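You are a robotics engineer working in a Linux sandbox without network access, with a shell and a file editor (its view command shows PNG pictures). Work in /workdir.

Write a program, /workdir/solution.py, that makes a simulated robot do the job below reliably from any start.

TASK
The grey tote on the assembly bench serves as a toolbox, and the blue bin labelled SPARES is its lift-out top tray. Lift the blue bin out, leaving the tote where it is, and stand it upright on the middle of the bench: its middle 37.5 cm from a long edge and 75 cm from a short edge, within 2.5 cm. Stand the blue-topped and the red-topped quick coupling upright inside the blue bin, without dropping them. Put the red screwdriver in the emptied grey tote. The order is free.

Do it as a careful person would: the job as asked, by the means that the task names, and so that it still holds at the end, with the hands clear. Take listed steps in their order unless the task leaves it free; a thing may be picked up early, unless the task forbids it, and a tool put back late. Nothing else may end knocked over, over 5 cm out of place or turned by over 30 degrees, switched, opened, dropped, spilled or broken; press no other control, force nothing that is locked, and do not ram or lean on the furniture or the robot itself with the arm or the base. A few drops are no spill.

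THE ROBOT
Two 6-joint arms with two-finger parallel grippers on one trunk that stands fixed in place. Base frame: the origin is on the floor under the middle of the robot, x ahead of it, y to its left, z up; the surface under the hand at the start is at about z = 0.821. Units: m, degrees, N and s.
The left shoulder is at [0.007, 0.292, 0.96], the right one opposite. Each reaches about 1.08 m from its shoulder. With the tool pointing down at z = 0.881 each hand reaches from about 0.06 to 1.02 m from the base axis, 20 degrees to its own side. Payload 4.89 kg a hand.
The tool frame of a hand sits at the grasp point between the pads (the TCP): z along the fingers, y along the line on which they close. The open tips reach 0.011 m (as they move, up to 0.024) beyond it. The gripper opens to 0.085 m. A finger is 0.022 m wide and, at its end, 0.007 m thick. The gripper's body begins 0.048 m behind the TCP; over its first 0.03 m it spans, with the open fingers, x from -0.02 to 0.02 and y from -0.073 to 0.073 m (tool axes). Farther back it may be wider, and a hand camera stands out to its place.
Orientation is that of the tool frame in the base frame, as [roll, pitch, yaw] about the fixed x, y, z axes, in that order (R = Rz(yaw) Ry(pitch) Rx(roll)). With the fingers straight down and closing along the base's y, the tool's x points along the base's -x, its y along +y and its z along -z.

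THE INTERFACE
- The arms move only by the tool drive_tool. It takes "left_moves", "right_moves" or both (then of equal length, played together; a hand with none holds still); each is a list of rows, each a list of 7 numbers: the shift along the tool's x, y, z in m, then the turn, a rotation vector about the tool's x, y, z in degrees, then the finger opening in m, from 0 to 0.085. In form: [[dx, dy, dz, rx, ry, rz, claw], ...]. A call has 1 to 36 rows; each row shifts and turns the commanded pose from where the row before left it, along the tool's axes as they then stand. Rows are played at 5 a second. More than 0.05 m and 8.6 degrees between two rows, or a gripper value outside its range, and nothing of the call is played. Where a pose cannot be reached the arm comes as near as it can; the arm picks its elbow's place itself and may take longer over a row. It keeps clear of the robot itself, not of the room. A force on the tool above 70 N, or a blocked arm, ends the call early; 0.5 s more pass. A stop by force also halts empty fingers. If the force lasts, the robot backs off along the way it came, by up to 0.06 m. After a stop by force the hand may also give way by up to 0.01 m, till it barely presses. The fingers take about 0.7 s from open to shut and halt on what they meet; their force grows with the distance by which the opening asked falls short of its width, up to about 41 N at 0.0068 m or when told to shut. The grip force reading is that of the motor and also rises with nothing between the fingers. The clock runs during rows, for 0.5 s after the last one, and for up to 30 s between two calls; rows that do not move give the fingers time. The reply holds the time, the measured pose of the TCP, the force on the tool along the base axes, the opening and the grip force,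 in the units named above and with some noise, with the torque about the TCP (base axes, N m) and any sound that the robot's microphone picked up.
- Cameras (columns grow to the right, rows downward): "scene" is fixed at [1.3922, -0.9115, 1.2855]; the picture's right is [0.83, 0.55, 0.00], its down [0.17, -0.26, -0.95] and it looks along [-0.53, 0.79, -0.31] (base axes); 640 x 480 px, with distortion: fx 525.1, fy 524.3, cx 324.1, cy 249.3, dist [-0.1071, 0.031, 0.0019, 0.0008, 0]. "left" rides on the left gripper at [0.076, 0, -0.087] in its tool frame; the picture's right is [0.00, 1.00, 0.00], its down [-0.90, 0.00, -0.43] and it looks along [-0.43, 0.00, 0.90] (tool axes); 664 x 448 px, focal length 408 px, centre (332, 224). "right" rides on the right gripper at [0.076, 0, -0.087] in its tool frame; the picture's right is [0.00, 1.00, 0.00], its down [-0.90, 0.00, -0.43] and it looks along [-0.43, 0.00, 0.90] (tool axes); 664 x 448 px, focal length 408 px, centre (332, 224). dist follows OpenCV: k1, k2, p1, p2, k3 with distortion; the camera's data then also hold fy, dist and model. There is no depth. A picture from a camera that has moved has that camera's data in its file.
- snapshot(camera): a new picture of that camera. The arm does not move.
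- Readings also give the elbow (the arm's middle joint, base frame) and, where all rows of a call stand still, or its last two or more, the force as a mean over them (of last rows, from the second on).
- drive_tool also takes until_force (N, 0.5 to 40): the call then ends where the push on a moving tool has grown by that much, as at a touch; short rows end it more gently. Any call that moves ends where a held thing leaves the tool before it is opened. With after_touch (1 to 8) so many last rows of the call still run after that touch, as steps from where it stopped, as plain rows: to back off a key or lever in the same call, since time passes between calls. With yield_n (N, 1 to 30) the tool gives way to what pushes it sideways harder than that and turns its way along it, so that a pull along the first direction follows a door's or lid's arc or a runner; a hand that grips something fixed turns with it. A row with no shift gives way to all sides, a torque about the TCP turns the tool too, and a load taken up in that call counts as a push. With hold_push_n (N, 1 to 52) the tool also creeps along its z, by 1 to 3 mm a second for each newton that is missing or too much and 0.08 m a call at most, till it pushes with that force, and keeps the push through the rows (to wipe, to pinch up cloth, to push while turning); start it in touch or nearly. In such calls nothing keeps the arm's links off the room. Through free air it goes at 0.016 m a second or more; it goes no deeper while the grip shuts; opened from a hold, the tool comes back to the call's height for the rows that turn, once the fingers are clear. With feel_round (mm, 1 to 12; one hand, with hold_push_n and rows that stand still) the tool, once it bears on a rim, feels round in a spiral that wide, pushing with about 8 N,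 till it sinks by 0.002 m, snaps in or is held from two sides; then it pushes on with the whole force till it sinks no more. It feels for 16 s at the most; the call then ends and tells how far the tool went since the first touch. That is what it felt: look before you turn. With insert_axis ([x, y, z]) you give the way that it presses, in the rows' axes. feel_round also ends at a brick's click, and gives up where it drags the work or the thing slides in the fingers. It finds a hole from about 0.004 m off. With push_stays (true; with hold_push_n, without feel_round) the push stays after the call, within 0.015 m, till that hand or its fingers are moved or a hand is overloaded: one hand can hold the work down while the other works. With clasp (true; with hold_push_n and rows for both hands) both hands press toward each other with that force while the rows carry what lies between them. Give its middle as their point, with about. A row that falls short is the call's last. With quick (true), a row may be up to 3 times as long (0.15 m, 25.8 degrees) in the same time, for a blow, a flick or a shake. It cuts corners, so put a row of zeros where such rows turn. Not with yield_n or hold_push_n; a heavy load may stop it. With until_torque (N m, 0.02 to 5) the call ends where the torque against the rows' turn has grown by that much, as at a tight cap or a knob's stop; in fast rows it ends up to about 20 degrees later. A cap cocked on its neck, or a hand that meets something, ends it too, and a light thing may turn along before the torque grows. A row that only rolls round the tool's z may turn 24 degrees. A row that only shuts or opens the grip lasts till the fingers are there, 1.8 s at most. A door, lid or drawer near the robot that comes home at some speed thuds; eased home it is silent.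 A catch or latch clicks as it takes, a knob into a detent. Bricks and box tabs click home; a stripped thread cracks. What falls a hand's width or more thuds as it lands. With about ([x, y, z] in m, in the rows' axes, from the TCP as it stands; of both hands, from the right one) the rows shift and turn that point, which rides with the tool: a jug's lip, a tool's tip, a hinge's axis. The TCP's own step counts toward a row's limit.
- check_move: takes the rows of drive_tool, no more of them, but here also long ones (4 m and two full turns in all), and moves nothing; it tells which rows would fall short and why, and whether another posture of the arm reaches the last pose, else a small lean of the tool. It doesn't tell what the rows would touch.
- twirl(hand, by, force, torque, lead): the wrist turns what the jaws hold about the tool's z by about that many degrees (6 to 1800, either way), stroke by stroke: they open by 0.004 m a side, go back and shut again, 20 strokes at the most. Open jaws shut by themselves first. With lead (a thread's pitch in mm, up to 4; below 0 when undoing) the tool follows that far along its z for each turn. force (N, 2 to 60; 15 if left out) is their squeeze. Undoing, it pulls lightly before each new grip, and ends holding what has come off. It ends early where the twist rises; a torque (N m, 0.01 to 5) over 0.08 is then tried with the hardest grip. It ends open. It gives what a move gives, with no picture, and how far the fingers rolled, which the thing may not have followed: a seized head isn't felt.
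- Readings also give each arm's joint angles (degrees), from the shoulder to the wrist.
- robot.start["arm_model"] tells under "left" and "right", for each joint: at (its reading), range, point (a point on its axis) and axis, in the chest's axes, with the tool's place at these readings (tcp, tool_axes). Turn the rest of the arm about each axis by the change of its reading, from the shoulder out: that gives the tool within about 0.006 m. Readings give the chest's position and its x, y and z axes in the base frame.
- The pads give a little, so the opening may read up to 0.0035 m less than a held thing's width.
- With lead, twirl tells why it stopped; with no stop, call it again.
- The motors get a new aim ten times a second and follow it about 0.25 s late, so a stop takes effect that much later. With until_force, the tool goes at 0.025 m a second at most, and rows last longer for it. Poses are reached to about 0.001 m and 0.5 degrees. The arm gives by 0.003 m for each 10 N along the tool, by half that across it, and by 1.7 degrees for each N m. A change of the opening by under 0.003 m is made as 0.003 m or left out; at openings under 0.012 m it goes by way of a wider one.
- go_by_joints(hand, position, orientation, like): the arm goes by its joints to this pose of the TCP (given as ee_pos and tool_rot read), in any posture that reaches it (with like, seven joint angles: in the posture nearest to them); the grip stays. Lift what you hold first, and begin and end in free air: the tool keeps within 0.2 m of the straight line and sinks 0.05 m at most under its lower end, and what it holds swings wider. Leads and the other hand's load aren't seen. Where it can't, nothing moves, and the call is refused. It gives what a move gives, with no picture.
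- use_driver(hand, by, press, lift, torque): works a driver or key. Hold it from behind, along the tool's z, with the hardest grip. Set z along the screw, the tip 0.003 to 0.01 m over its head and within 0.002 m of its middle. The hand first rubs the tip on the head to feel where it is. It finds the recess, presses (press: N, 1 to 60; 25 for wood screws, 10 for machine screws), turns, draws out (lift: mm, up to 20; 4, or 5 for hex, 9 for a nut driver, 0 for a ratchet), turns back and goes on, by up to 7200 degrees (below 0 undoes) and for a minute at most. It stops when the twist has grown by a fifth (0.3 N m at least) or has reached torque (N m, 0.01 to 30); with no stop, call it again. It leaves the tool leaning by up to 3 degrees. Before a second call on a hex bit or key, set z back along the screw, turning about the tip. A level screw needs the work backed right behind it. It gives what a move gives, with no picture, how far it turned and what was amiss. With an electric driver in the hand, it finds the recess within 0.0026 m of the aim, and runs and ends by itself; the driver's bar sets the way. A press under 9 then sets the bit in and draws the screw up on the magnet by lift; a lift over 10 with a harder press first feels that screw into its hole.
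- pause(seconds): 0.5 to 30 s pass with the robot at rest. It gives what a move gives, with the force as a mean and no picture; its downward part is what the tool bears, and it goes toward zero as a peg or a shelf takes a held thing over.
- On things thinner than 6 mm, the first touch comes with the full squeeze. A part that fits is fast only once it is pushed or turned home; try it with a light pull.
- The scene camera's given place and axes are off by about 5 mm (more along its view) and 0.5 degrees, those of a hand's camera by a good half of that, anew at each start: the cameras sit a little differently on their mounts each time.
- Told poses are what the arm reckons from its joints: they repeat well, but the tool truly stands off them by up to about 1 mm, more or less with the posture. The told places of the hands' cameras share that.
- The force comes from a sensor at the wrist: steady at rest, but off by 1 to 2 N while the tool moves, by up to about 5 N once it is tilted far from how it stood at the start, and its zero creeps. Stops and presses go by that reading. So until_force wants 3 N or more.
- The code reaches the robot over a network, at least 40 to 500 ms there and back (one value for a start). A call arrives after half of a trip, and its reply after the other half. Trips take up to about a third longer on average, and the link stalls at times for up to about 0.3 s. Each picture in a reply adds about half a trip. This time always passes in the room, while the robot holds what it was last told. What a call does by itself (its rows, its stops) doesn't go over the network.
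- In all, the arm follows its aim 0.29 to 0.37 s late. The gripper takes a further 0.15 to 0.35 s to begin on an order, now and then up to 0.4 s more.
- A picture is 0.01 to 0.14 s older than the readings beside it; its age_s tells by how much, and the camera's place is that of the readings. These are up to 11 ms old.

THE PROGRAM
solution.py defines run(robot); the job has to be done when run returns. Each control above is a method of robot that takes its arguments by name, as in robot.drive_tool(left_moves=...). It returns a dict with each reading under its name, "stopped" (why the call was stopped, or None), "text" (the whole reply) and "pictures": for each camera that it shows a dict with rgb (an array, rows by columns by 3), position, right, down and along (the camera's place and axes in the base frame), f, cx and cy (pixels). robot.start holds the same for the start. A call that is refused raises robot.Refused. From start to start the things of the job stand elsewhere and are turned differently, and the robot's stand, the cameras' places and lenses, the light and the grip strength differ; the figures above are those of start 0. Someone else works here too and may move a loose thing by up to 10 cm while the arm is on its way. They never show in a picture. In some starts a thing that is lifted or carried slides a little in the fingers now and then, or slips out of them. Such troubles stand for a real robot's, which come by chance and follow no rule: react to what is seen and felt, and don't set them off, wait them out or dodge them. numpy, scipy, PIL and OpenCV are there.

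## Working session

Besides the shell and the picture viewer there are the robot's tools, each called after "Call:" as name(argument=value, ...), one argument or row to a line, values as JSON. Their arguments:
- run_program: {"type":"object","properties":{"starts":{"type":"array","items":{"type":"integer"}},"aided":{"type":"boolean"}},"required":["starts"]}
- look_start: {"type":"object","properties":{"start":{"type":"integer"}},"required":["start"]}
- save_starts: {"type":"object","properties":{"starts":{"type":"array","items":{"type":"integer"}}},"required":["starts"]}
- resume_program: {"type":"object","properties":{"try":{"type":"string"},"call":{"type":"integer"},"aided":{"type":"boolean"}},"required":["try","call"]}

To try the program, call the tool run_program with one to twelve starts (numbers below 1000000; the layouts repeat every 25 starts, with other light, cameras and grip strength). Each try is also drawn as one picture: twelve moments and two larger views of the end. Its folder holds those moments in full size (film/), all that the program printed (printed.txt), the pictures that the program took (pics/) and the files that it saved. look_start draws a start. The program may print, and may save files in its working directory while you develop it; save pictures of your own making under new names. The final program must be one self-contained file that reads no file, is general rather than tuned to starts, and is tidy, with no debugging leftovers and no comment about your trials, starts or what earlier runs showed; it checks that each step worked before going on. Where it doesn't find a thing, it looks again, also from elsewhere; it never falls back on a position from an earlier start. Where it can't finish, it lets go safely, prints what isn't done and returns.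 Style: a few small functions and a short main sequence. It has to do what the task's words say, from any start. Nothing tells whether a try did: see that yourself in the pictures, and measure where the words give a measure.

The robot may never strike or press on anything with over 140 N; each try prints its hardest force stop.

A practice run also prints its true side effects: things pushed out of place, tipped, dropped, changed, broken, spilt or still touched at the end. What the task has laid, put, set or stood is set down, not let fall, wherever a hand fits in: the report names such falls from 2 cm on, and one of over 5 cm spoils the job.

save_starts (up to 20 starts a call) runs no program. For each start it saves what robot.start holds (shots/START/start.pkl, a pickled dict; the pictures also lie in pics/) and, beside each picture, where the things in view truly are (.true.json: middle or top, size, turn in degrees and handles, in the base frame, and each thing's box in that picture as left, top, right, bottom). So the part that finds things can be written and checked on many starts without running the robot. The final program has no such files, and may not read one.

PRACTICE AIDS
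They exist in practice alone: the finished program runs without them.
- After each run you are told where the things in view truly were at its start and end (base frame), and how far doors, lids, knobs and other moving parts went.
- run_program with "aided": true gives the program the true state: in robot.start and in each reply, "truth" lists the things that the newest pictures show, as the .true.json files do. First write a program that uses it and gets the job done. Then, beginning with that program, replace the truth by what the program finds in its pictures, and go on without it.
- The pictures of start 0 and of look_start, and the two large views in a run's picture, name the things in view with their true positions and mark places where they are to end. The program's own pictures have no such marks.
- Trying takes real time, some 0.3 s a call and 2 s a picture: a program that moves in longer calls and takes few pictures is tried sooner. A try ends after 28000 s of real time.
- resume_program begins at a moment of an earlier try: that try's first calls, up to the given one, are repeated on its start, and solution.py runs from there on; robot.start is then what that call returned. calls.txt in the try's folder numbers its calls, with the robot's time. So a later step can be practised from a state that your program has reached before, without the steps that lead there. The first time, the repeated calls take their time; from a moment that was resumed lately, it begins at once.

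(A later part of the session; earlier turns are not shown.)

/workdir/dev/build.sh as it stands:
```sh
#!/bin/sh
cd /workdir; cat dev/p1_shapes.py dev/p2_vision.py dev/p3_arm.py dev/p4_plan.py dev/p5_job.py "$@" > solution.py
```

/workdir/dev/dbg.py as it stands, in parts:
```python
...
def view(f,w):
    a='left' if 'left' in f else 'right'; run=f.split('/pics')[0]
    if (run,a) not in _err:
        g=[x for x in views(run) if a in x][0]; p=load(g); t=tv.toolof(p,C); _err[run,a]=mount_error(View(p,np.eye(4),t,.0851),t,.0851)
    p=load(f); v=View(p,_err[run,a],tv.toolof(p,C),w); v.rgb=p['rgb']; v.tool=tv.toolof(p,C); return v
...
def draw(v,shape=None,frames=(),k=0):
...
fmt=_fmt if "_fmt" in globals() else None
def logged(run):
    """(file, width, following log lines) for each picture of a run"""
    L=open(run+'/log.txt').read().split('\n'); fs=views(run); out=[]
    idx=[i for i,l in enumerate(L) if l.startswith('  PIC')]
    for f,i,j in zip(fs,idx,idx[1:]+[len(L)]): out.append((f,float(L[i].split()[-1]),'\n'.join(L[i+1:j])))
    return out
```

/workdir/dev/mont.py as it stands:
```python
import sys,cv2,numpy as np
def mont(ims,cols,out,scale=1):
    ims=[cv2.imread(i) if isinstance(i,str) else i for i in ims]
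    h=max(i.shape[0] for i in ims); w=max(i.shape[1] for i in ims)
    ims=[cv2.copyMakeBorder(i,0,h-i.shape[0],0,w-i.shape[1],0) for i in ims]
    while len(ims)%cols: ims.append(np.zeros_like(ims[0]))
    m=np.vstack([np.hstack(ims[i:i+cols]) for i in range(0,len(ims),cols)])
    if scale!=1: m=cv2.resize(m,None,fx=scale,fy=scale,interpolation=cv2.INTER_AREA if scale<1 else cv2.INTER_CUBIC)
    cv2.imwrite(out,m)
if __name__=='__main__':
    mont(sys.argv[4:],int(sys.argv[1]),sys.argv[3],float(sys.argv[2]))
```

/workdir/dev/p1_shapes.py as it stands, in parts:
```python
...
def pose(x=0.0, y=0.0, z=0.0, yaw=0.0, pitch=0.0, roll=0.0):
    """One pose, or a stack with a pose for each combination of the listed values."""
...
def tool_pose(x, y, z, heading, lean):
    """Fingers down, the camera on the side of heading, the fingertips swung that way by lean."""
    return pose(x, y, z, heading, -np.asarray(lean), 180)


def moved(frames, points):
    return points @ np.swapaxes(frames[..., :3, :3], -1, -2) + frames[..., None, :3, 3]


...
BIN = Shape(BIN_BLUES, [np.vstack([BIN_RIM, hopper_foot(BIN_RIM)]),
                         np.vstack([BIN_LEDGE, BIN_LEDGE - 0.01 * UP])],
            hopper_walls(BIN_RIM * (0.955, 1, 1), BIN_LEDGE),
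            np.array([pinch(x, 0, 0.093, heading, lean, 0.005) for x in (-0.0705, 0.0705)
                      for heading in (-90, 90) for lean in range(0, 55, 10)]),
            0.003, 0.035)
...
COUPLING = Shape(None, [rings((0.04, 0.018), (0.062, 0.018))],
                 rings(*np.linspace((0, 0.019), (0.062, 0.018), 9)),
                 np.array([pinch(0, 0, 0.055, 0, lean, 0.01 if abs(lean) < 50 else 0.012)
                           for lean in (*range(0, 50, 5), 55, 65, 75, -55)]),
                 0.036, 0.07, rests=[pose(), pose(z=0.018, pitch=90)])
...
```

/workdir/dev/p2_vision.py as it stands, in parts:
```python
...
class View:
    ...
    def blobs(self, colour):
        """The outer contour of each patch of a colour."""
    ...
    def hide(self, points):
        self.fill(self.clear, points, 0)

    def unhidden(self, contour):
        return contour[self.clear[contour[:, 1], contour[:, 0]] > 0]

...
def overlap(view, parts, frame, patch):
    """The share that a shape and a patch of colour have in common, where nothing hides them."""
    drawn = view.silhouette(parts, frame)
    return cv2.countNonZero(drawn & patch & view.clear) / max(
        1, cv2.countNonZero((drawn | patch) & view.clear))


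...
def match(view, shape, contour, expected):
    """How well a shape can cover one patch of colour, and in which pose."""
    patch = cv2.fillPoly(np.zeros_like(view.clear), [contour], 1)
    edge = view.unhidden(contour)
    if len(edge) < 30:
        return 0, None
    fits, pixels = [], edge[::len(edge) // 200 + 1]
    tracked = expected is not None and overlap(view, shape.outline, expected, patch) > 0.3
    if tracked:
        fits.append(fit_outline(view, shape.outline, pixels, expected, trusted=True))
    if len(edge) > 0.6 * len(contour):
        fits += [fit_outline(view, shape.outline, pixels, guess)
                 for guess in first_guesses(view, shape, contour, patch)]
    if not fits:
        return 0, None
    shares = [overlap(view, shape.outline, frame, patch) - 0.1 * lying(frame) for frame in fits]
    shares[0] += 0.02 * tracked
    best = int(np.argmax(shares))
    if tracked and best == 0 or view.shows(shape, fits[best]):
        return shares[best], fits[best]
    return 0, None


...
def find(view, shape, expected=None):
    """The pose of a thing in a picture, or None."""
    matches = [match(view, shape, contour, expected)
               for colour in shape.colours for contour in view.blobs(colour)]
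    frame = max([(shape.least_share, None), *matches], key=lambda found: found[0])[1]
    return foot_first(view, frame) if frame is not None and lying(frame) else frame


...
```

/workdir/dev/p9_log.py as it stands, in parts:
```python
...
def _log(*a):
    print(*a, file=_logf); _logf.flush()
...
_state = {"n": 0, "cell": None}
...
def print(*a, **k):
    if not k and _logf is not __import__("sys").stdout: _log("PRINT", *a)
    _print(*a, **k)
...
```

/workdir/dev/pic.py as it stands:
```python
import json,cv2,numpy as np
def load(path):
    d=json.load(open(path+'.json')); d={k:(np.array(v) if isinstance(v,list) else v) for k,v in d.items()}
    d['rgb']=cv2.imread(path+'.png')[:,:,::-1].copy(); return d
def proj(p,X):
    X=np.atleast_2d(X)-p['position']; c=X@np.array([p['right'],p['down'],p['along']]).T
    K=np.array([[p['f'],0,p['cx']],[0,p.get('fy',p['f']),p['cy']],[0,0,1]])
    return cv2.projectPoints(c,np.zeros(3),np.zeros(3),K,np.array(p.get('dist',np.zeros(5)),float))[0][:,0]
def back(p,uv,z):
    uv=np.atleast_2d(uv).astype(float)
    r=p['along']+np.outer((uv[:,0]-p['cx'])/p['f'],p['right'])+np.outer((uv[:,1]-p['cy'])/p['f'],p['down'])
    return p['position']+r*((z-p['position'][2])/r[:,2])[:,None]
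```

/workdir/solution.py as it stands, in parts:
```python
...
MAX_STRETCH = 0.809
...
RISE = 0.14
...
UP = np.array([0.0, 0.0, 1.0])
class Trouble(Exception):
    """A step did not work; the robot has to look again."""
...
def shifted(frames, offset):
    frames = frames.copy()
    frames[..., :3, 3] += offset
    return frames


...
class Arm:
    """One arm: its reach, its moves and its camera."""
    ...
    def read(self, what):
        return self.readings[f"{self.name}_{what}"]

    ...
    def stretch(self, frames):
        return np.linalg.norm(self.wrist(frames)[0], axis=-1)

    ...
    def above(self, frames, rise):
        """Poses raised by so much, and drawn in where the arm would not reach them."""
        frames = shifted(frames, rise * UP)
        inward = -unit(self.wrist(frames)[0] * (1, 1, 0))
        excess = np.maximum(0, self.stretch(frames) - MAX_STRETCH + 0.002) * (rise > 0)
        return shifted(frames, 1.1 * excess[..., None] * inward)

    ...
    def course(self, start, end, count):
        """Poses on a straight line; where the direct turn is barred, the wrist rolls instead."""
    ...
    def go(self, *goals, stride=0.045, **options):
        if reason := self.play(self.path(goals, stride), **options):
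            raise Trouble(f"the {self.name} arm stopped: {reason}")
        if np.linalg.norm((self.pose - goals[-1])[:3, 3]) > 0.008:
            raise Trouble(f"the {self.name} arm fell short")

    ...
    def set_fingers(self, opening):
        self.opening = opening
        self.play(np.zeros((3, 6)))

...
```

```bash
cd /workdir; grep -B22 -A14 "PRINT Trouble" runs/015_start750011/log.txt | cut -c1-200; grep -E "CHOOSE bin|LOOK\(bin" runs/015_start900012/log.txt | cut -c1-200
```

```text
CHOOSE red coupling 4.7s right score 22.8 hand [847.9 232.3 884.7] rpy[180.  -40.   58.6] roll -155 -> [953.5   6.  825. ] rpy[ 0.   0.  65.7] roll -131
  t190.8 l rows18 [ 421.1  500.8 1251.2] rpy[179.9  -0.1 179.9] w85.1 F[ 0.  -0.6 -0.4]   
  t195.2 r rows18 [ 816.8  183.7 1118.2] rpy[-179.9  -34.8   60.2] w85.1 F[-0.3 -0.8  0. ]   
  PIC 28 right w 0.0851
  LOOK(red coupling) 0.7s red coupling [852.3 236.  822. ] -1
CHOOSE red coupling 1.7s right score 23.2 hand [849.  230.5 884.7] rpy[180.  -40.   58.6] roll -155 -> [953.5   6.  825. ] rpy[ 0.   0.  65.7] roll -131
  t199.3 r rows3 [ 848.2  229.  1025.4] rpy[-180.   -39.8   58.4] w70.4 F[ 0.  -0.7 -0.7]   
  t203.7 r rows3 [849.5 230.9 933.8] rpy[-179.8  -40.4   58.3] w70.4 F[-0.4 -0.4 -0.2] UF  
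  PIC 29 right w 0.0704
  LOOK(red coupling) 1.2s red coupling [851.8 236.  822. ] -1
  t207.9 r rows2 [848.7 230.1 884.6] rpy[180.  -39.9  58.9] w70.4 F[ 0.2 -0.7 -0.5] UF  
  PIC 30 right w 0.0704
  LOOK(red coupling) 1.2s red coupling [851.7 236.3 822. ] -1
  t211.5 r rows3 [848.6 230.1 884.8] rpy[180.  -39.9  58.9] w36.8 F[ 0.2 -0.6 -0.3]   
  t214.5 r rows11 [ 847.1  230.9 1024. ] rpy[180.  -39.8  58.9] w36.8 F[ 0.1 -0.4 -2.6]   
  PIC 31 right w 0.0368
  INHAND red coupling iou 0.92>0.95 shift [ 2.2 -1. ] turn 0.2 torque [ 7. -2. -4.]
  LOOK(None) 0.1s 
  t217.5 r rows9 [ 950.    -1.  1028.1] rpy[179.7 -40.2  65.6] w36.8 F[-0.3 -0.6 -2. ]   
  PIC 32 right w 0.0368
  INHAND red coupling iou 0.92>0.94 shift [ 1.7 -0.5] turn 0.1 torque [ 9. -3. -3.]
  LOOK(bin) 1.1s bin [996.5  97.2 822. ] 156; blue coupling [971.2  66.8 825. ] -34
PRINT Trouble: there is no room for the red coupling.
  t222.1 r rows12 [ 908.8   -7.6 1168. ] rpy[179.7 -40.1  65.6] w36.8 F[ 0.6 -0.7 -2.7]   
  PIC 33 right w 0.0368
  INHAND red coupling iou 0.90>0.94 shift [ 2.1 -0.3] turn 0.1 torque [17.  4.  5.]
  LOOK(None) 1.2s bin [991.7  85.9 822. ] 156; blue coupling [972.2  66.1 825. ] -34
  t226.8 r rows9 [ 732.    97.6 1025.3] rpy[180.  -40.   75.4] w36.8 F[-0.1 -0.6 -1.8]   
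  PIC 34 right w 0.0368
  INHAND red coupling iou 0.94>0.95 shift [ 1.7 -1. ] turn 0.1 torque [ 6. -2. -2.]
  LOOK(bin) 0.1s bin [992.2  80.1 822. ] 155
  t228.7 r rows1 [ 732.7   96.7 1024.8] rpy[180.  -39.9  74.9] w36.8 F[-0.5 -0.2 -2.3]   
  t234.1 r rows4 [732.   97.1 909.2] rpy[-179.9  -39.9   75.4] w36.8 F[ 0.1 -0.8 -1.9] UF  
  PIC 35 right w 0.0368
  INHAND red coupling iou 0.93>0.95 shift [ 2.  -1.2] turn 0.2 torque [ 9.  0. -1.]
  LOOK(None) 0.0s 
  t237.4 r rows14 [732.3  96.9 884.7] rpy[180.  -39.9  75.4] w36.8 F[-0.5 -0.1  0.7] UF stopped in row 12 (right hand): the force on the tool changed by as mu 
  LOOK(bin) 0.2s bin [ 874.2 -311.8  825. ] -0
CHOOSE bin 0.2s right score 25.4 hand [ 944.7 -315.9  921.2] rpy[180.  -50.   89.7] roll -69 -> [924.1  52.5 822. ] rpy[  0.   0. -28.] roll -140
  LOOK(bin) 0.1s bin [ 875.1 -312.5  825. ] -0
  LOOK(bin) 0.3s bin [ 875.3 -313.2  825. ] -0
  LOOK(bin) 0.0s 
  LOOK(bin) 1.7s bin [925.   54.4 822. ] -29; blue coupling [928.9 241.3 822. ] -1; red coupling [794.9 157.5 822. ] 0
  LOOK(bin) 0.0s 
  LOOK(bin) 0.9s bin [925.6  53.  822. ] -28; red coupling [795.1 154.2 822. ] 0
  LOOK(bin) 0.3s bin [924.5  54.5 822. ] -28
  LOOK(bin) 1.9s bin [924.8  54.8 822. ] -29; blue coupling [917.7  61.4 825. ] -38; red coupling [905.8   1.3 825. ] -68
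```

```bash
cd /workdir; cat > dev/t24.py <<'EOF'
from dbg import *
run='runs/015_start750011'; L=logged(run)
for f,w,t in L[24:33]: print(f,[l for l in t.split('\n') if 'LOOK' in l])
ims=[]
for n in (32,33):
    f,w,t=L[n-1]; v=view(f,w)
    grip=np.linalg.inv(pose(.8517,.2363,.822))@tool_pose(.8486,.2301,.8848,58.9,39.9)
    v.hide(moved(v.tool@np.linalg.inv(grip),COUPLING.solid))
    e=pose(.975,.056,.822,-25)
    for k,col in enumerate(BIN.colours):
        for c in v.blobs(col):
            patch=cv2.fillPoly(np.zeros_like(v.clear),[c],1)
            s,g=match(v,BIN,c,e); print(n,k,cv2.contourArea(c),len(v.unhidden(c))/len(c),'exp',overlap(v,BIN.outline,e,patch),s,g is not None and fmt(g))
    ims.append(draw(v,BIN,[e,find(v,BIN,e)]))
mont(ims,2,'/tmp/m.png')
EOF
python3 dev/t24.py --offline
```

```text
runs/015_start750011/pics/091_left ['  LOOK(None) 0.0s ']
runs/015_start750011/pics/097_left ['  LOOK(blue coupling) 1.4s bin [976.2  56.1 822. ] -24; blue coupling [969.9  67.  825. ] -34; screwdriver [ 882.8 -255.3  825. ] -164']
runs/015_start750011/pics/100_left ['  LOOK(red coupling) 1.3s blue coupling [969.5  67.  825. ] -34; red coupling [851.2 237.7 822. ] -1']
runs/015_start750011/pics/104_right ['  LOOK(red coupling) 0.7s red coupling [852.3 236.  822. ] -1']
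runs/015_start750011/pics/108_right ['  LOOK(red coupling) 1.2s red coupling [851.8 236.  822. ] -1']
runs/015_start750011/pics/110_right ['  LOOK(red coupling) 1.2s red coupling [851.7 236.3 822. ] -1']
runs/015_start750011/pics/114_right ['  LOOK(None) 0.1s ']
runs/015_start750011/pics/116_right ['  LOOK(bin) 1.1s bin [996.5  97.2 822. ] 156; blue coupling [971.2  66.8 825. ] -34']
runs/015_start750011/pics/118_right ['  LOOK(None) 1.2s bin [991.7  85.9 822. ] 156; blue coupling [972.2  66.1 825. ] -34']
32 0 3464.0 0.7011494252873564 exp 0.045571274445744506 0 False
32 0 135.5 1.0 exp 0.0025264055033025904 0 False
32 0 59780.5 0.7877094972067039 exp 0.8419238791982829 0.9064676940064629 [995.8  95.3 822. ] rpy[  0.    0.  154.6]
32 1 3722.0 0.6594594594594595 exp 0.04786862334032145 0 False
32 1 64574.5 0.7342378292098962 exp 0.892678291299626 0.9643279304370355 [995.9  96.6 822. ] rpy[  0.    0.  155.8]
33 0 22241.5 0.8296488946684005 exp 0.8883501339798392 0.9356332941739547 [976.1  52.8 822. ] rpy[  0.    0.  -24.7]
33 1 23680.5 0.8162083936324168 exp 0.9369117272958535 0.9925621706371673 [976.2  52.8 822. ] rpy[  0.    0.  -24.6]
```

View /tmp/m.png

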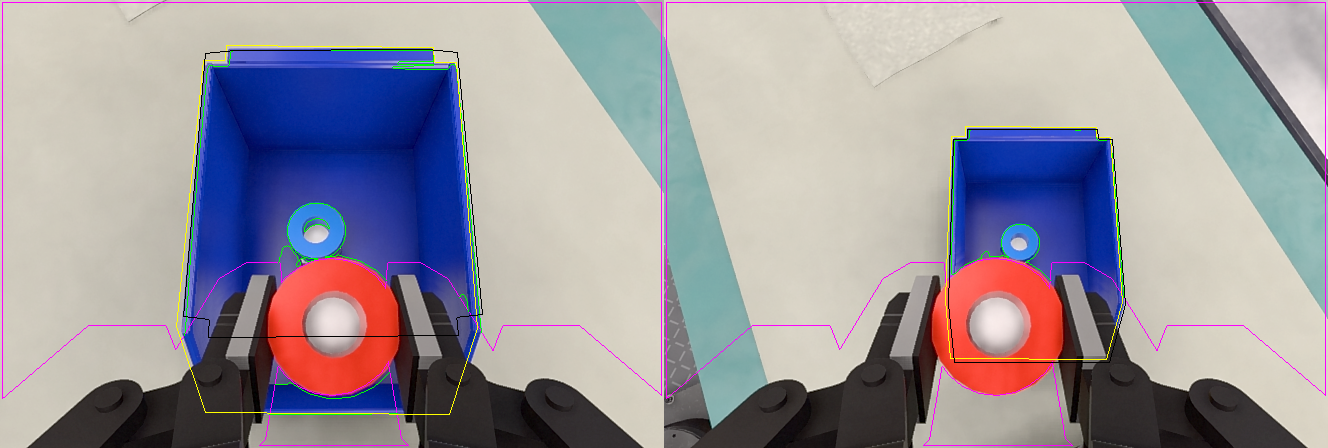

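```bash
cd /workdir; python3 - <<'EOF'
p='dev/p2_vision.py'; s=open(p).read()
s=s.replace("if len(edge) > 0.6 * len(contour):","if len(edge) > (0.9 if tracked else 0.6) * len(contour):")
open(p,'w').write(s)
EOF
cat > dev/p8_fault.py <<'EOF'

# ---- development: let things go on purpose, to exercise the recovery
_FAULT = {"bin": "low", "screwdriver": "carry", "blue coupling": "top", "red coupling": "carry"}
_put0, _rise0, _pick0 = put, Arm.rise, pick
def _drop(arm, name):
    _log("FAULT", name, _FAULT.pop(name)); arm.set_fingers(0.07); arm.go(shifted(arm.pose, 0.04 * UP)) if arm.stretch(shifted(arm.pose, 0.04 * UP)) < MAX_STRETCH else None; arm.set_fingers(0)
def pick(cell, name, plan):
    _state["cell"] = cell; _pick0(cell, name, plan)
def _rise(self, hand):
    cell = _state["cell"]
    if cell and _FAULT.get(cell.held) == "low":
        self.go(self.above(hand, 0.04), stride=0.015); _drop(self, cell.held); raise Trouble("slipped")
    _rise0(self, hand)
Arm.rise = _rise
def put(cell, target, targets):
    arm, mode = cell.arm, _FAULT.get(cell.held)
    if mode in ("top", "carry", "end"):
        share = {"top": 0, "carry": 0.35, "end": 1}[mode]
        if share: arm.go(arm.course(arm.pose, arm.above(target @ cell.grip, RISE), 20)[int(20 * share)])
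        _drop(arm, cell.held); raise Trouble("slipped")
    _put0(cell, target, targets)
EOF
dev/build.sh dev/p9_log.py dev/p8_fault.py; python3 -c "import ast;ast.parse(open('solution.py').read())"
```

```text
(no output)
```

Call:
run_program(
  starts=[4,6,7,13],
)

```text
start 4: the program ran to its end; ended at 1260 s after 507 calls; force stops 0; side effects: coupling tipped; coupling was dropped, not set down; picture: runs/016_start4/film.png
truly, at the start (base frame, m): picking bin middle [0.931, -0.241, 0.882], turned 0.0 degrees; left assembly bench top [0.925, 0.05, 0.822], turned 0.0 degrees; quick coupling middle [0.734, 0.326, 0.853], turned 38.0 degrees; spares bin in trolley slot 12 top [0.931, -0.242, 0.828], turned 0.0 degrees; quick coupling middle [1.032, 0.303, 0.853], turned -163.0 degrees; insulated screwdriver middle [0.678, -0.104, 0.836], turned 91.0 degrees; kit 4417 bin top [0.931, -0.246, 0.825], turned 0.0 degrees; picking bin middle [0.931, -0.245, 0.867], turned 0.0 degrees
truly, at the end (base frame, m): picking bin middle [0.924, 0.05, 0.879], turned -25.0 degrees; left assembly bench top [0.925, 0.05, 0.822], turned 0.0 degrees; quick coupling middle [0.735, 0.474, 0.839], turned -10.0 degrees; spares bin in trolley slot 12 top [0.924, 0.049, 0.825], turned -25.0 degrees; quick coupling middle [0.917, 0.058, 0.856], turned 166.0 degrees; insulated screwdriver middle [0.935, -0.236, 0.839], turned -15.0 degrees; kit 4417 bin top [0.931, -0.247, 0.825], turned 0.0 degrees
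Trouble: slipped.
Trouble: slipped.
Trouble: the blue coupling is not where it was.
Trouble: slipped.
Trouble: slipped.
Trouble: the red coupling has moved.
Trouble: the red coupling has moved.
Trouble: the red coupling has moved.
Trouble: the blue coupling is nowhere to be seen.
Trouble: the blue coupling is nowhere to be seen.
Trouble: the red coupling has moved.
Trouble: the blue coupling is nowhere to be seen.
Trouble: the blue coupling is nowhere to be seen.
Trouble: the blue coupling is nowhere to be seen.
Trouble: the blue coupling is nowhere to be seen.
Not in place: blue coupling

start 6: the program ran to its end; ended at 1325 s after 539 calls; force stops 0; side effects: coupling tipped; coupling was dropped, not set down; picture: runs/016_start6/film.png
truly, at the start (base frame, m): picking bin middle [0.875, -0.28, 0.882], turned 0.0 degrees; left assembly bench top [0.925, 0.1, 0.822], turned 0.0 degrees; quick coupling middle [0.842, 0.346, 0.853], turned 130.0 degrees; spares bin in trolley slot 12 top [0.875, -0.281, 0.828], turned 0.0 degrees; quick coupling middle [0.927, 0.259, 0.853], turned -62.0 degrees; insulated screwdriver middle [0.71, 0.208, 0.836], turned -28.0 degrees; kit 4417 bin top [0.875, -0.285, 0.825], turned 0.0 degrees
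truly, at the end (base frame, m): picking bin middle [0.925, 0.101, 0.879], turned -25.0 degrees; left assembly bench top [0.925, 0.1, 0.822], turned 0.0 degrees; quick coupling middle [0.796, 0.305, 0.839], turned 126.0 degrees; spares bin in trolley slot 12 top [0.925, 0.1, 0.825], turned -25.0 degrees; quick coupling middle [0.934, 0.206, 0.968], turned -53.0 degrees; insulated screwdriver middle [0.879, -0.273, 0.839], turned -15.0 degrees; kit 4417 bin top [0.875, -0.285, 0.825], turned 0.0 degrees
Trouble: slipped.
Trouble: slipped.
Trouble: slipped.
Trouble: the blue coupling is not where it was.
Trouble: the blue coupling is not where it was.
Trouble: the blue coupling is not where it was.
Trouble: slipped.
Trouble: the red coupling is not where it was.
Trouble: the red coupling is not where it was.
Trouble: the red coupling is not where it was.
Trouble: the blue coupling is not where it was.
Trouble: the blue coupling is not where it was.
Trouble: the blue coupling is not where it was.
Trouble: the blue coupling is not where it was.
Trouble: the red coupling is not where it was.
Trouble: the red coupling is not where it was.
Trouble: the red coupling is not where it was.
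Trouble: the red coupling is not where it was.
Trouble: the blue coupling is not where it was.
Trouble: the blue coupling is not where it was.
Trouble: the blue coupling is not where it was.
Trouble: the blue coupling is not where it was.
Trouble: the red coupling is not where it was.
Trouble: the red coupling is not where it was.
Trouble: the red coupling is not where it was.
Trouble: the red coupling is not where it was.
Not in place: blue coupling, red coupling

start 7: the program ran to its end; ended at 1503 s after 654 calls; force stops 0; side effects: coupling tipped; driver on the floor; coupling was dropped, not set down; picture: runs/016_start7/film.png
truly, at the start (base frame, m): picking bin middle [0.845, -0.241, 0.882], turned 0.0 degrees; left assembly bench top [0.925, 0.05, 0.822], turned 0.0 degrees; quick coupling middle [0.778, 0.195, 0.853], turned 111.0 degrees; spares bin in trolley slot 12 top [0.845, -0.242, 0.828], turned 0.0 degrees; quick coupling middle [0.693, 0.427, 0.853], turned 173.0 degrees; insulated screwdriver middle [0.648, 0.255, 0.836], turned 66.0 degrees; kit 4417 bin top [0.845, -0.246, 0.825], turned 0.0 degrees
truly, at the end (base frame, m): picking bin middle [0.927, 0.051, 0.879], turned -28.0 degrees; left assembly bench top [0.925, 0.05, 0.822], turned 0.0 degrees; quick coupling middle [0.801, 0.137, 0.84], turned -176.0 degrees; spares bin in trolley slot 12 top [0.926, 0.05, 0.825], turned -28.0 degrees; quick coupling middle [0.919, 0.059, 0.856], turned 142.0 degrees; insulated screwdriver middle [0.474, 0.405, 0.023], turned 5.0 degrees; kit 4417 bin top [0.845, -0.245, 0.825], turned 0.0 degrees
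Trouble: slipped.
Trouble: slipped.
Trouble: the screwdriver is nowhere to be seen.
Trouble: the screwdriver is nowhere to be seen.
Trouble: the screwdriver is nowhere to be seen.
Trouble: slipped.
Trouble: there is no way to move the blue coupling.
Trouble: there is no way to move the blue coupling.
Trouble: there is no way to move the blue coupling.
Trouble: slipped.
Trouble: the screwdriver is nowhere to be seen.
Trouble: the screwdriver is nowhere to be seen.
Trouble: the screwdriver is nowhere to be seen.
Trouble: the screwdriver is nowhere to be seen.
Trouble: there is no way to move the blue coupling.
Trouble: the blue coupling is not where it was.
Trouble: there is no way to move the blue coupling.
Trouble: there is no way to move the blue coupling.
Trouble: the screwdriver is nowhere to be seen.
Trouble: the screwdriver is nowhere to be seen.
Trouble: the screwdriver is nowhere to be seen.
Trouble: the screwdriver is nowhere to be seen.
Trouble: there is no way to move the blue coupling.
Trouble: there is no way to move the blue coupling.
Trouble: there is no way to move the blue coupling.
Trouble: there is no way to move the blue coupling.
Not in place: screwdriver, blue coupling, red coupling

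start 13: the program ran to its end; ended at 1029 s after 421 calls; force stops 1, the hardest at 70 N; side effects: coupling tipped; coupling was dropped, not set down; picture: runs/016_start13/film.png
truly, at the start (base frame, m): picking bin middle [0.937, -0.291, 0.882], turned 0.0 degrees; left assembly bench top [0.925, 0.0, 0.822], turned 0.0 degrees; quick coupling middle [0.841, 0.21, 0.853], turned 174.0 degrees; spares bin in trolley slot 12 top [0.937, -0.292, 0.828], turned 0.0 degrees; quick coupling middle [0.753, 0.384, 0.853], turned 1.0 degrees; insulated screwdriver middle [0.652, -0.055, 0.836], turned -80.0 degrees; kit 4417 bin top [0.937, -0.296, 0.825], turned 0.0 degrees
truly, at the end (base frame, m): picking bin middle [0.927, 0.008, 0.879], turned -25.0 degrees; quick coupling middle [0.92, 0.017, 0.856], turned 167.0 degrees; quick coupling middle [0.863, 0.309, 0.84], turned -51.0 degrees; insulated screwdriver middle [0.941, -0.287, 0.839], turned -15.0 degrees; kit 4417 bin top [0.938, -0.296, 0.825], turned 0.0 degrees
Trouble: slipped.
Trouble: slipped.
Trouble: slipped.
Trouble: slipped.
Trouble: the red coupling is nowhere to be seen.
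Trouble: the red coupling is nowhere to be seen.
Trouble: the red coupling is nowhere to be seen.
Trouble: the red coupling is nowhere to be seen.
Trouble: the red coupling is nowhere to be seen.
Trouble: the red coupling is nowhere to be seen.
Trouble: the red coupling is nowhere to be seen.
Trouble: the red coupling is nowhere to be seen.
Trouble: the red coupling is nowhere to be seen.
Trouble: the red coupling is nowhere to be seen.
Trouble: the red coupling is nowhere to be seen.
Not in place: red coupling
```

```bash
cd /workdir; dev/build.sh dev/p9_log.py; grep -c FAULT solution.py; for r in 4 6 7 13; do echo "== $r"; grep -n -E "FAULT|PRINT|CHOOSE|LYING" runs/016_start$r/log.txt | cut -c1-210 | sed -n 5,32p; done
```

```text
0
== 4
30:FAULT bin low
34:PRINT Trouble: slipped.
48:CHOOSE screwdriver 2.7s right score 36.0 hand [ 679.7 -154.9  849. ] rpy[180.   0.  91.] roll -101 -> [722.1  98.5 822. ] rpy[  0.   0. 105.] roll -100
49:CHOOSE blue coupling 1.7s left score 36.0 hand [730.7 324.3 887. ] rpy[180.    0.  150.8] roll -33 -> [682.1 148.5 822. ] rpy[  0.   0. 135.] roll -33
50:CHOOSE red coupling 0.7s left score 32.9 hand [1020.1  303.3  885.7] rpy[180.  -30.  -20.2] roll 159 -> [682.1 198.5 822. ] rpy[  0.   0. -30.] roll 156
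54:CHOOSE bin 0.1s right score 32.9 hand [ 861.2 -245.5  922.7] rpy[180. -20.  90.] roll -87 -> [922.1  48.6 822. ] rpy[  0.   0. -25.] roll -137
88:CHOOSE screwdriver 0.2s right score 34.3 hand [ 679.2 -155.4  849. ] rpy[-180.     0.    90.7] roll -101 -> [ 931.3 -255.4  828. ] rpy[ 0.   0.  14.9] roll -166
99:FAULT screwdriver carry
103:PRINT Trouble: slipped.
126:CHOOSE screwdriver 0.2s right score 35.7 hand [623.9  16.  849. ] rpy[180.    0.    2.7] roll 156 -> [ 931.8 -235.7  828. ] rpy[  0.    0.  -15.4] roll 160
131:CHOOSE screwdriver 0.1s right score 35.8 hand [622.7  13.2 849. ] rpy[180.    0.    2.6] roll 156 -> [ 931.8 -235.7  828. ] rpy[  0.    0.  -15.4] roll 160
163:CHOOSE blue coupling 6.1s left score 33.7 hand [730.  327.1 886.7] rpy[180.  -15.  -19.2] roll 156 -> [915.3  57.2 825. ] rpy[  0.    0.  -35.3] roll 158
168:PRINT Trouble: the blue coupling is not where it was.
187:CHOOSE blue coupling 5.1s left score 33.6 hand [719.8 419.3 886.7] rpy[180.  -15.   -7.8] roll 159 -> [917.5  57.4 825. ] rpy[  0.    0.  -35.1] roll 159
197:FAULT blue coupling top
201:PRINT Trouble: slipped.
234:CHOOSE red coupling 5.2s left score 25.9 hand [1030.   300.5  886.1] rpy[180.  -25.   20.6] roll -160 -> [955.5  73.  825. ] rpy[ 0.   0.  16.3] roll -150
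245:FAULT red coupling carry
248:PRINT Trouble: slipped.
265:  LOOK(None) 2.6s bin [925.3  49.3 822. ] -25; red coupling [953.  244.2 841. ] 160 LYING; screwdriver [ 934.2 -236.   825. ] -15
269:  LOOK(None) 3.5s bin [923.2  49.  822. ] -24; red coupling [853.1 276.5 841. ] -19 LYING; screwdriver [ 930.9 -238.9  825. ] -13
272:  LOOK(None) 2.7s red coupling [851.6 277.5 841. ] -19 LYING
280:  LOOK(None) 2.0s bin [922.9  48.6 822. ] -24; red coupling [851.3 274.5 841. ] -19 LYING
283:  LOOK(red coupling) 0.7s red coupling [954.8 242.7 841. ] 162 LYING
284:CHOOSE red coupling 2.3s left score 10.5 hand [895.8 262.2 848.1] rpy[180.   45.  161.8] roll -15 -> [972.4  86.9 825. ] rpy[ 0.   0.  26.3] roll -144
287:  LOOK(red coupling) 0.5s bin [926.5  47.1 822. ] -25; red coupling [955.2 243.8 841. ] 161 LYING
288:CHOOSE red coupling 0.6s left score 29.6 hand [896.4 263.8 848.1] rpy[180.   45.  161.1] roll -16 -> [682.1  98.5 822. ] rpy[  0.   0. 105.] roll -38
292:  LOOK(red coupling) 2.2s red coupling [949.8 246.6 841. ] 160 LYING; screwdriver [979.5 235.8 822. ] -20
== 6
30:FAULT bin low
34:PRINT Trouble: slipped.
48:CHOOSE screwdriver 2.6s left score 36.0 hand [663.1 234.6 849. ] rpy[180.    0.  151.1] roll -24 -> [724.7   0.8 822. ] rpy[  0.   0. -45.] roll -24
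49:CHOOSE blue coupling 1.2s left score 36.0 hand [841.  347.1 887. ] rpy[180.    0.  148.3] roll -36 -> [684.7   0.8 822. ] rpy[  0.   0. 120.] roll -36
50:CHOOSE red coupling 1.2s left score 35.2 hand [923.8 261.6 886.8] rpy[180.  -10.  -70.1] roll 109 -> [724.7   0.8 822. ] rpy[  0.   0. -90.] roll 110
54:CHOOSE bin 0.1s right score 31.7 hand [ 808.1 -291.7  922.3] rpy[180.  -30.   91.5] roll -77 -> [924.6 100.9 822. ] rpy[  0.   0. -25.] roll -141
89:CHOOSE screwdriver 0.2s right score 33.2 hand [666.4 234.3 849. ] rpy[180.    0.  -28.6] roll 113 -> [ 877.8 -272.8  828. ] rpy[  0.    0.  -15.1] roll 163
94:CHOOSE screwdriver 0.1s right score 33.4 hand [667.  231.4 849. ] rpy[180.    0.  -28.3] roll 113 -> [ 877.8 -272.8  828. ] rpy[  0.    0.  -15.1] roll 163
105:FAULT screwdriver carry
109:PRINT Trouble: slipped.
131:CHOOSE screwdriver 0.2s right score 35.3 hand [ 663.1 -104.   850.5] rpy[180.  -10.  164.2] roll -30 -> [ 877.5 -272.9  828. ] rpy[  0.    0.  -14.9] roll -16
163:CHOOSE blue coupling 4.7s left score 34.2 hand [841.5 349.4 886.7] rpy[180.  -15.  -21.6] roll 152 -> [920.2 110.  825. ] rpy[  0.    0.  -34.9] roll 156
173:FAULT blue coupling top
177:PRINT Trouble: slipped.
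191:  LOOK(bin) 1.5s bin [927.2 101.5 822. ] -25; blue coupling [825.4 321.7 841. ] -147 LYING
196:PRINT Trouble: the blue coupling is not where it was.
209:  LOOK(bin) 1.4s bin [927.3 101.6 822. ] -25; blue coupling [825.6 321.4 841. ] -147 LYING
214:PRINT Trouble: the blue coupling is not where it was.
227:  LOOK(bin) 1.8s bin [927.2 101.7 822. ] -25; blue coupling [825.7 321.3 841. ] -147 LYING
232:PRINT Trouble: the blue coupling is not where it was.
236:CHOOSE red coupling 5.0s left score 33.8 hand [928.8 263.  886.7] rpy[180. -15. -70.] roll 108 -> [920.3 110.4 825. ] rpy[  0.    0.  -34.8] roll 156
247:FAULT red coupling carry
251:PRINT Trouble: slipped.
265:  LOOK(bin) 2.5s bin [927.3 101.4 822. ] -25; blue coupling [825.8 321.3 841. ] -147 LYING
268:  LOOK(None) 2.0s bin [929.2 102.1 822. ] -25; blue coupling [798.1 244.8 841. ] 108 LYING; screwdriver [ 880.1 -273.7  825. ] -15
283:  LOOK(None) 2.5s bin [928.  102.1 822. ] -24; blue coupling [743.5 327.9 841. ] -41 LYING; red coupling [1080.9  235.6  822. ] -1
287:PRINT Trouble: the red coupling is not where it was.
300:  LOOK(bin) 2.5s bin [927.4 101.6 822. ] -25; blue coupling [825.7 321.6 841. ] -147 LYING
== 7
30:FAULT bin low
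34:PRINT Trouble: slipped.
54:CHOOSE screwdriver 1.2s left score 35.8 hand [630.4 206.5 849. ] rpy[180.    0.   66.4] roll -106 -> [685.2 -49.8 822. ] rpy[ 0.   0.  44.8] roll -105
55:CHOOSE blue coupling 2.1s left score 36.0 hand [778.4 191.1 887. ] rpy[180.   0. 131.] roll -42 -> [725.6  50.1 822. ] rpy[  0.    0.  119.8] roll -41
56:CHOOSE red coupling 1.2s left score 36.0 hand [696.3 428.7 887. ] rpy[180.    0.  160.5] roll -32 -> [685.2 -49.8 822. ] rpy[  0.    0.  119.8] roll -33
60:CHOOSE bin 0.1s right score 26.4 hand [ 902.2 -255.6  921.2] rpy[-180.   -50.    88.4] roll -76 -> [925.6  49.3 822. ] rpy[  0.    0.  -28.2] roll -140
95:CHOOSE screwdriver 0.2s right score 34.5 hand [630.7 207.5 849. ] rpy[180.    0.   66.1] roll -153 -> [ 842.4 -253.5  828. ] rpy[ 0.  0. 15.] roll -166
100:CHOOSE screwdriver 0.1s right score 34.3 hand [627.1 208.3 849. ] rpy[-180.     0.    66.5] roll -152 -> [ 842.4 -253.5  828. ] rpy[ 0.  0. 15.] roll -166
111:FAULT screwdriver carry
115:PRINT Trouble: slipped.
149:PRINT Trouble: the screwdriver is nowhere to be seen.
181:PRINT Trouble: the screwdriver is nowhere to be seen.
213:PRINT Trouble: the screwdriver is nowhere to be seen.
217:CHOOSE blue coupling 5.7s left score 33.6 hand [776.5 197.8 886.7] rpy[180.  -15.  -29.6] roll 156 -> [921.4  60.7 825. ] rpy[  0.    0.  -38.4] roll 155
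227:FAULT blue coupling top
231:PRINT Trouble: slipped.
239:  LOOK(None) 2.1s blue coupling [783.8 157.4 841. ] -66 LYING
245:  LOOK(bin) 1.1s bin [924.6  50.2 822. ] -28; blue coupling [788.8 165.8 841. ] -72 LYING
248:  LOOK(None) 3.0s bin [926.9  47.  822. ] -28; blue coupling [786.6 159.9 841. ] -67 LYING
266:  LOOK(blue coupling) 1.4s bin [925.8  52.  822. ] -28; blue coupling [790.5 167.8 841. ] -71 LYING
267:CHOOSE blue coupling 0.1s None
270:  LOOK(blue coupling) 1.6s bin [925.2  52.1 822. ] -28; blue coupling [790.4 167.7 841. ] -71 LYING
271:CHOOSE blue coupling 0.1s None
272:PRINT Trouble: there is no way to move the blue coupling.
279:  LOOK(None) 2.4s blue coupling [783.  156.9 841. ] -65 LYING
285:  LOOK(bin) 1.4s bin [924.5  49.9 822. ] -28; blue coupling [788.6 165.5 841. ] -72 LYING
288:  LOOK(None) 2.9s bin [926.8  47.2 822. ] -28; blue coupling [787.1 160.2 841. ] -68 LYING
303:  LOOK(None) 3.0s bin [931.   50.3 822. ] -28; blue coupling [822.3  67.3 841. ] 101 LYING; red coupling [697.6 429.4 822. ] -2
== 13
30:FAULT bin low
34:PRINT Trouble: slipped.
48:CHOOSE screwdriver 3.2s right score 36.0 hand [642.3  -3.7 849. ] rpy[180.    0.  100.4] roll -104 -> [724.8  56.8 822. ] rpy[  0.    0.  -74.9] roll -105
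49:CHOOSE blue coupling 1.4s left score 36.0 hand [842.1 215.7 887. ] rpy[180.    0.  142.1] roll -33 -> [684.7 156.7 822. ] rpy[  0.    0.  135.1] roll -33
50:CHOOSE red coupling 1.2s left score 36.0 hand [753.5 388.8 887. ] rpy[180.    0.  149.8] roll -39 -> [724.6 206.8 822. ] rpy[  0.    0.  135.1] roll -38
54:CHOOSE bin 0.1s right score 34.0 hand [ 871.9 -294.4  922.7] rpy[180.  -20.   88.8] roll -84 -> [924.9   7.  822. ] rpy[  0.    0.  -24.9] roll -134
88:CHOOSE screwdriver 0.2s right score 34.1 hand [644.5  -6.2 849. ] rpy[180.    0.  -80.2] roll 75 -> [ 939.5 -285.6  828. ] rpy[  0.    0.  -15.1] roll 164
99:FAULT screwdriver carry
103:PRINT Trouble: slipped.
125:CHOOSE screwdriver 0.2s right score 34.1 hand [ 652.1 -171.8  849. ] rpy[180.    0.  -87.6] roll 82 -> [ 939.9 -285.2  828. ] rpy[  0.    0.  -15.1] roll 164
157:CHOOSE blue coupling 5.4s left score 32.3 hand [840.7 211.3 886.7] rpy[180.  -15.  -29.6] roll 155 -> [917.7  14.6 825. ] rpy[  0.    0.  -35.4] roll 161
167:FAULT blue coupling top
171:PRINT Trouble: slipped.
190:CHOOSE blue coupling 5.9s left score 32.0 hand [842.5 212.5 886.7] rpy[180.  -15.  -29.6] roll 155 -> [920.   14.9 825. ] rpy[  0.    0.  -34.8] roll 162
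221:CHOOSE red coupling 5.5s left score 30.0 hand [749.8 384.5 886.4] rpy[180.  -20.  -20.5] roll 149 -> [925.  -41.7 825. ] rpy[  0.    0.  -54.6] roll 144
232:FAULT red coupling carry
236:PRINT Trouble: slipped.
269:PRINT Trouble: the red coupling is nowhere to be seen.
301:PRINT Trouble: the red coupling is nowhere to be seen.
333:PRINT Trouble: the red coupling is nowhere to be seen.
365:PRINT Trouble: the red coupling is nowhere to be seen.
397:PRINT Trouble: the red coupling is nowhere to be seen.
429:PRINT Trouble: the red coupling is nowhere to be seen.
461:PRINT Trouble: the red coupling is nowhere to be seen.
493:PRINT Trouble: the red coupling is nowhere to be seen.
525:PRINT Trouble: the red coupling is nowhere to be seen.
557:PRINT Trouble: the red coupling is nowhere to be seen.
589:PRINT Trouble: the red coupling is nowhere to be seen.
```

```bash
cd /workdir; python3 dev/mont.py 2 0.6 /tmp/m.png runs/016_start4/film.png runs/016_start6/film.png runs/016_start7/film.png runs/016_start13/film.png
```

```text
(no output)
```

View /tmp/m.png

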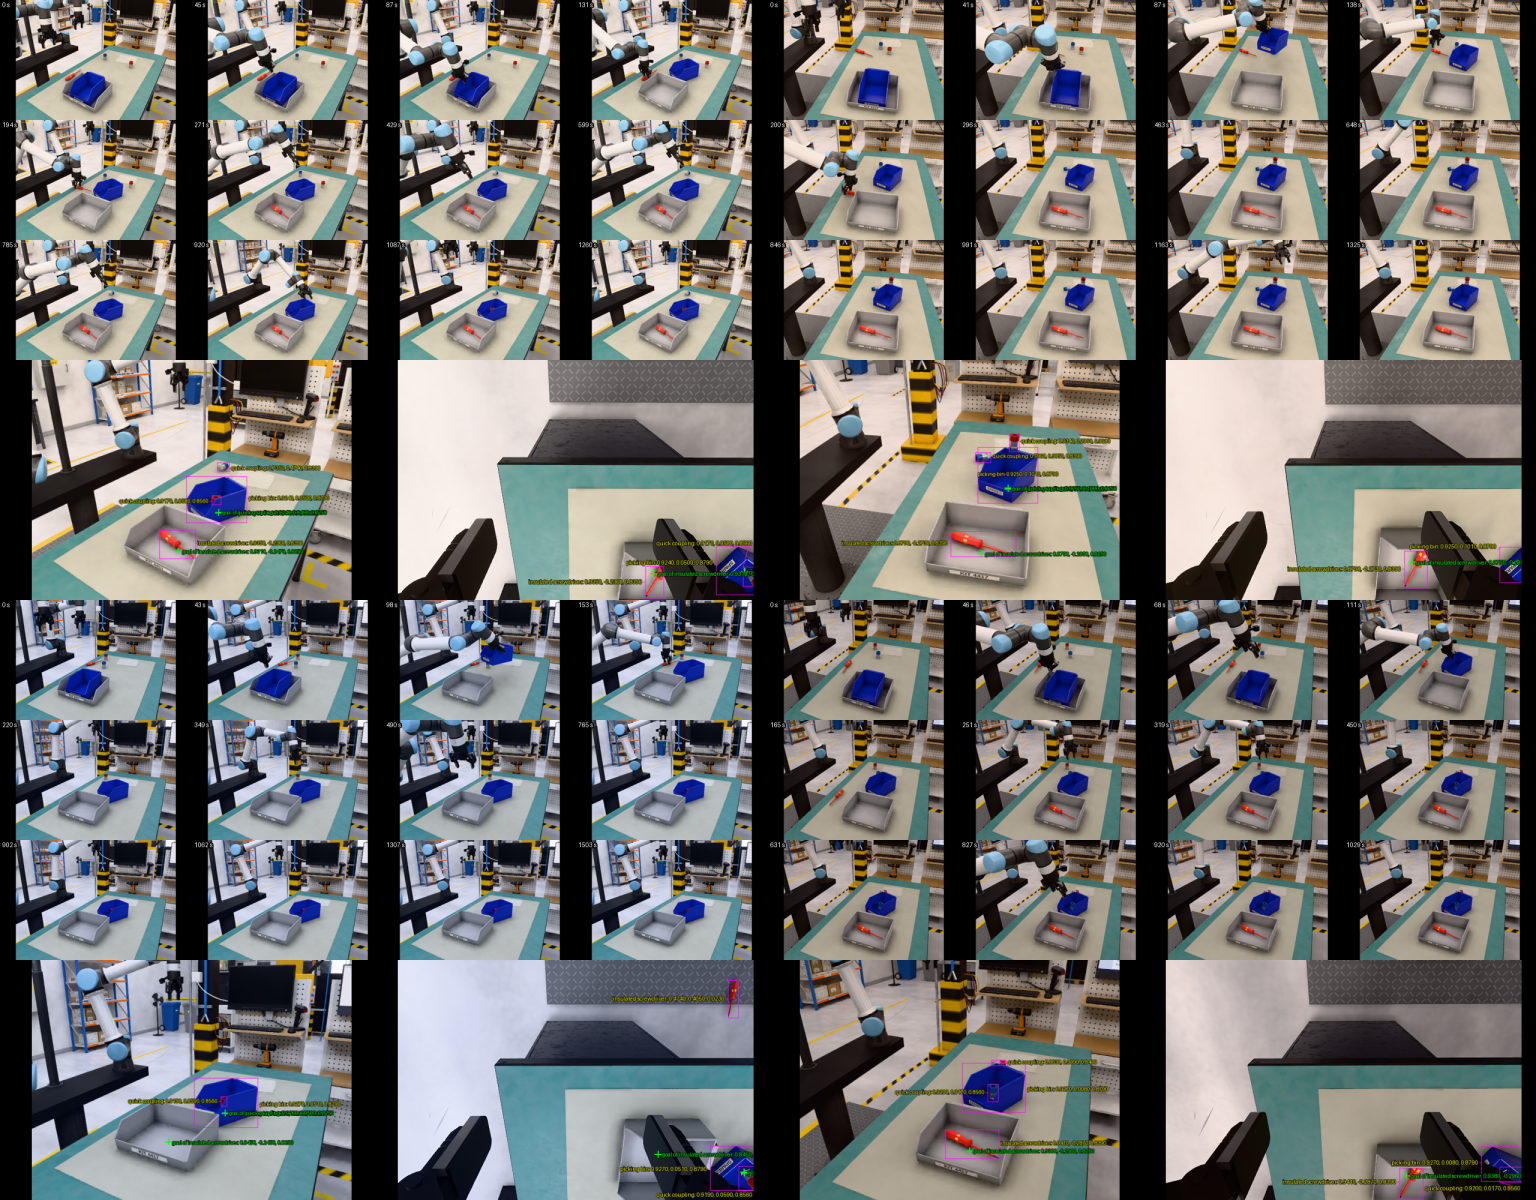

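```bash
cd /workdir; grep -n -B8 -A6 -E "stopped in row.*(70|force on the tool (rose|went|is|was)|overload|too)" runs/016_start13/log.txt | cut -c1-220 | head -40; grep -n "stopped" runs/016_start13/log.txt | cut -c1-200; grep -n -i -E "stop" runs/016_start13/calls.txt | cut -c1-250 | head -20
```

```text
23-  PIC 5 right w 0.0349
24-  LOOK(bin) 0.1s bin [ 938.  -292.3  825. ] 0
25-  t35.9 r rows2 [ 866.9 -294.1  923.5] rpy[-180.   -19.8   90.3] w34.9 F[-0.8 -0.2  0.4] UF  
26-  PIC 6 right w 0.0349
27-  LOOK(bin) 0.5s bin [ 937.7 -292.3  825. ] 0
28-  t38.9 r rows3 [ 866.7 -293.9  922.8] rpy[-180.   -19.8   90.3] w2.8 F[-0.5  0.2  0. ]   
29-  t40.4 r rows3 [ 868.4 -294.1  962.8] rpy[-179.7  -20.1   89.8] w2.8 F[-1.5 -1.  -2.1]   
30-FAULT bin low
31:  t41.6 r rows3 [ 868.6 -293.3  965. ] rpy[-179.9  -20.4   89.9] w16.8 F[-1.   0.1  0.7]  stopped in row 1 (right hand): the force on the tool passed its limit  
32-  t43.4 r rows1 [ 868.6 -293.2 1004.2] rpy[-179.6  -20.2   89.7] w70.4 F[-1.3 -1.  -0.2]   
33-  t45.9 r rows3 [ 868.6 -293.3 1004.2] rpy[-179.6  -20.2   89.7] w0.0 F[-0.7 -0.9  0.3]   
34-PRINT Trouble: slipped.
35-  t48.1 r rows3 [ 868.6 -293.2 1004.2] rpy[-179.6  -20.2   89.7] w14.0 F[-1.2 -1.  -0.3]   
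36-  t51.4 r rows12 [ 860.3 -292.1 1144.4] rpy[-179.7  -20.2   89.7] w14.0 F[-1.2 -0.6 -0.3]   
37-  t54.8 r rows12 [ 419.9 -501.  1248.9] rpy[ 179.9    0.1 -179.8] w14.0 F[-0.1 -0.2 -0.1]   
--
68-  PIC 14 right w 0.0028
69-  INHAND bin iou 0.98>0.98 shift [-2.3  5.6] turn -2.2 torque [17. 16.  4.]
70-  LOOK(bin) 0.1s blue coupling [842.1 209.1 822. ] 2
71-  t99.2 r rows1 [ 860.7   34.9 1059.9] rpy[-180.   -20.1   65.1] w2.8 F[-0.2 -0.2 -2. ]   
72-  t104.8 r rows4 [859.4  35.5 944.7] rpy[180.  -20.1  65.2] w2.8 F[-0.6 -0.3 -1.5] UF  
73-  PIC 15 right w 0.0028
74-  INHAND bin iou 0.98>0.98 shift [-2.3  5.5] turn -2.2 torque [1. 8. 0.]
75-  LOOK(None) 0.0s 
76:  t108.4 r rows14 [860.3  34.9 919.3] rpy[179.9 -20.1  65.2] w2.8 F[-1.  -1.   0.3] UF stopped in row 12 (right hand): the force on the tool changed by as mu 
77-  t110.7 r rows3 [860.3  34.8 919.3] rpy[179.9 -20.1  65.2] w16.8 F[-0.3 -0.5  0.2]   
78-  t114.0 r rows12 [ 860.6   36.  1059.9] rpy[-179.7  -19.8   64.6] w16.8 F[-0.3 -0.1 -0.3]   
79-  t116.3 r rows3 [ 904.7  -29.1 1125.3] rpy[179.7 -29.8  60.2] w84.8 F[-0.5 -0.4  0.3]   
80-  PIC 16 right w 0.0848
81-  LOOK(bin) 0.9s bin [927.2   6.3 822. ] -25; blue coupling [842.3 207.9 822. ] 2
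82-  t120.0 r rows7 [ 924.8 -308.9 1129.7] rpy[-179.9  -25.1   40.2] w84.8 F[-0.5 -0.2  0. ]   
--
139-  PIC 30 right w 0.0316
140-  INHAND screwdriver iou 0.89>0.90 shift [-0.3  1.2] turn 0.1 torque [-1. -7.  2.]
141-  LOOK(bin) 0.3s bin [924.6   5.8 822. ] -25
142-  t210.3 r rows1 [ 891.9 -271.7  994.7] rpy[179.8   0.1 -15.1] w31.6 F[-0.1  0.  -0.6]   
143-  t215.8 r rows3 [ 892.  -271.5  880.2] rpy[-179.9   -0.3  -15.6] w31.6 F[-0.1 -0.2 -0.7] UF  
144-  PIC 31 right w 0.0316
145-  INHAND screwdriver iou 0.89>0.89 shift [-0.4  0.5] turn -0.1 torque [1. 0. 3.]
146-  LOOK(None) 0.0s 
31:  t41.6 r rows3 [ 868.6 -293.3  965. ] rpy[-179.9  -20.4   89.9] w16.8 F[-1.   0.1  0.7]  stopped in row 1 (right hand): the force on the tool passed its limit  
76:  t108.4 r rows14 [860.3  34.9 919.3] rpy[179.9 -20.1  65.2] w2.8 F[-1.  -1.   0.3] UF stopped in row 12 (right hand): the force on the tool changed by as mu 
147:  t219.7 r rows14 [ 891.7 -273.3  851.8] rpy[179.8   0.1 -15. ] w31.6 F[0.3 0.2 0.5] UF stopped in row 13 (right hand): the force on the tool changed by as mu 
212:  t348.8 l rows14 [917.7  18.3 889.7] rpy[-179.9  -14.7  -34.6] w36.4 F[0.4 1.  0.7] UF stopped in row 12 (left hand): the force on the tool changed by as muc 
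```

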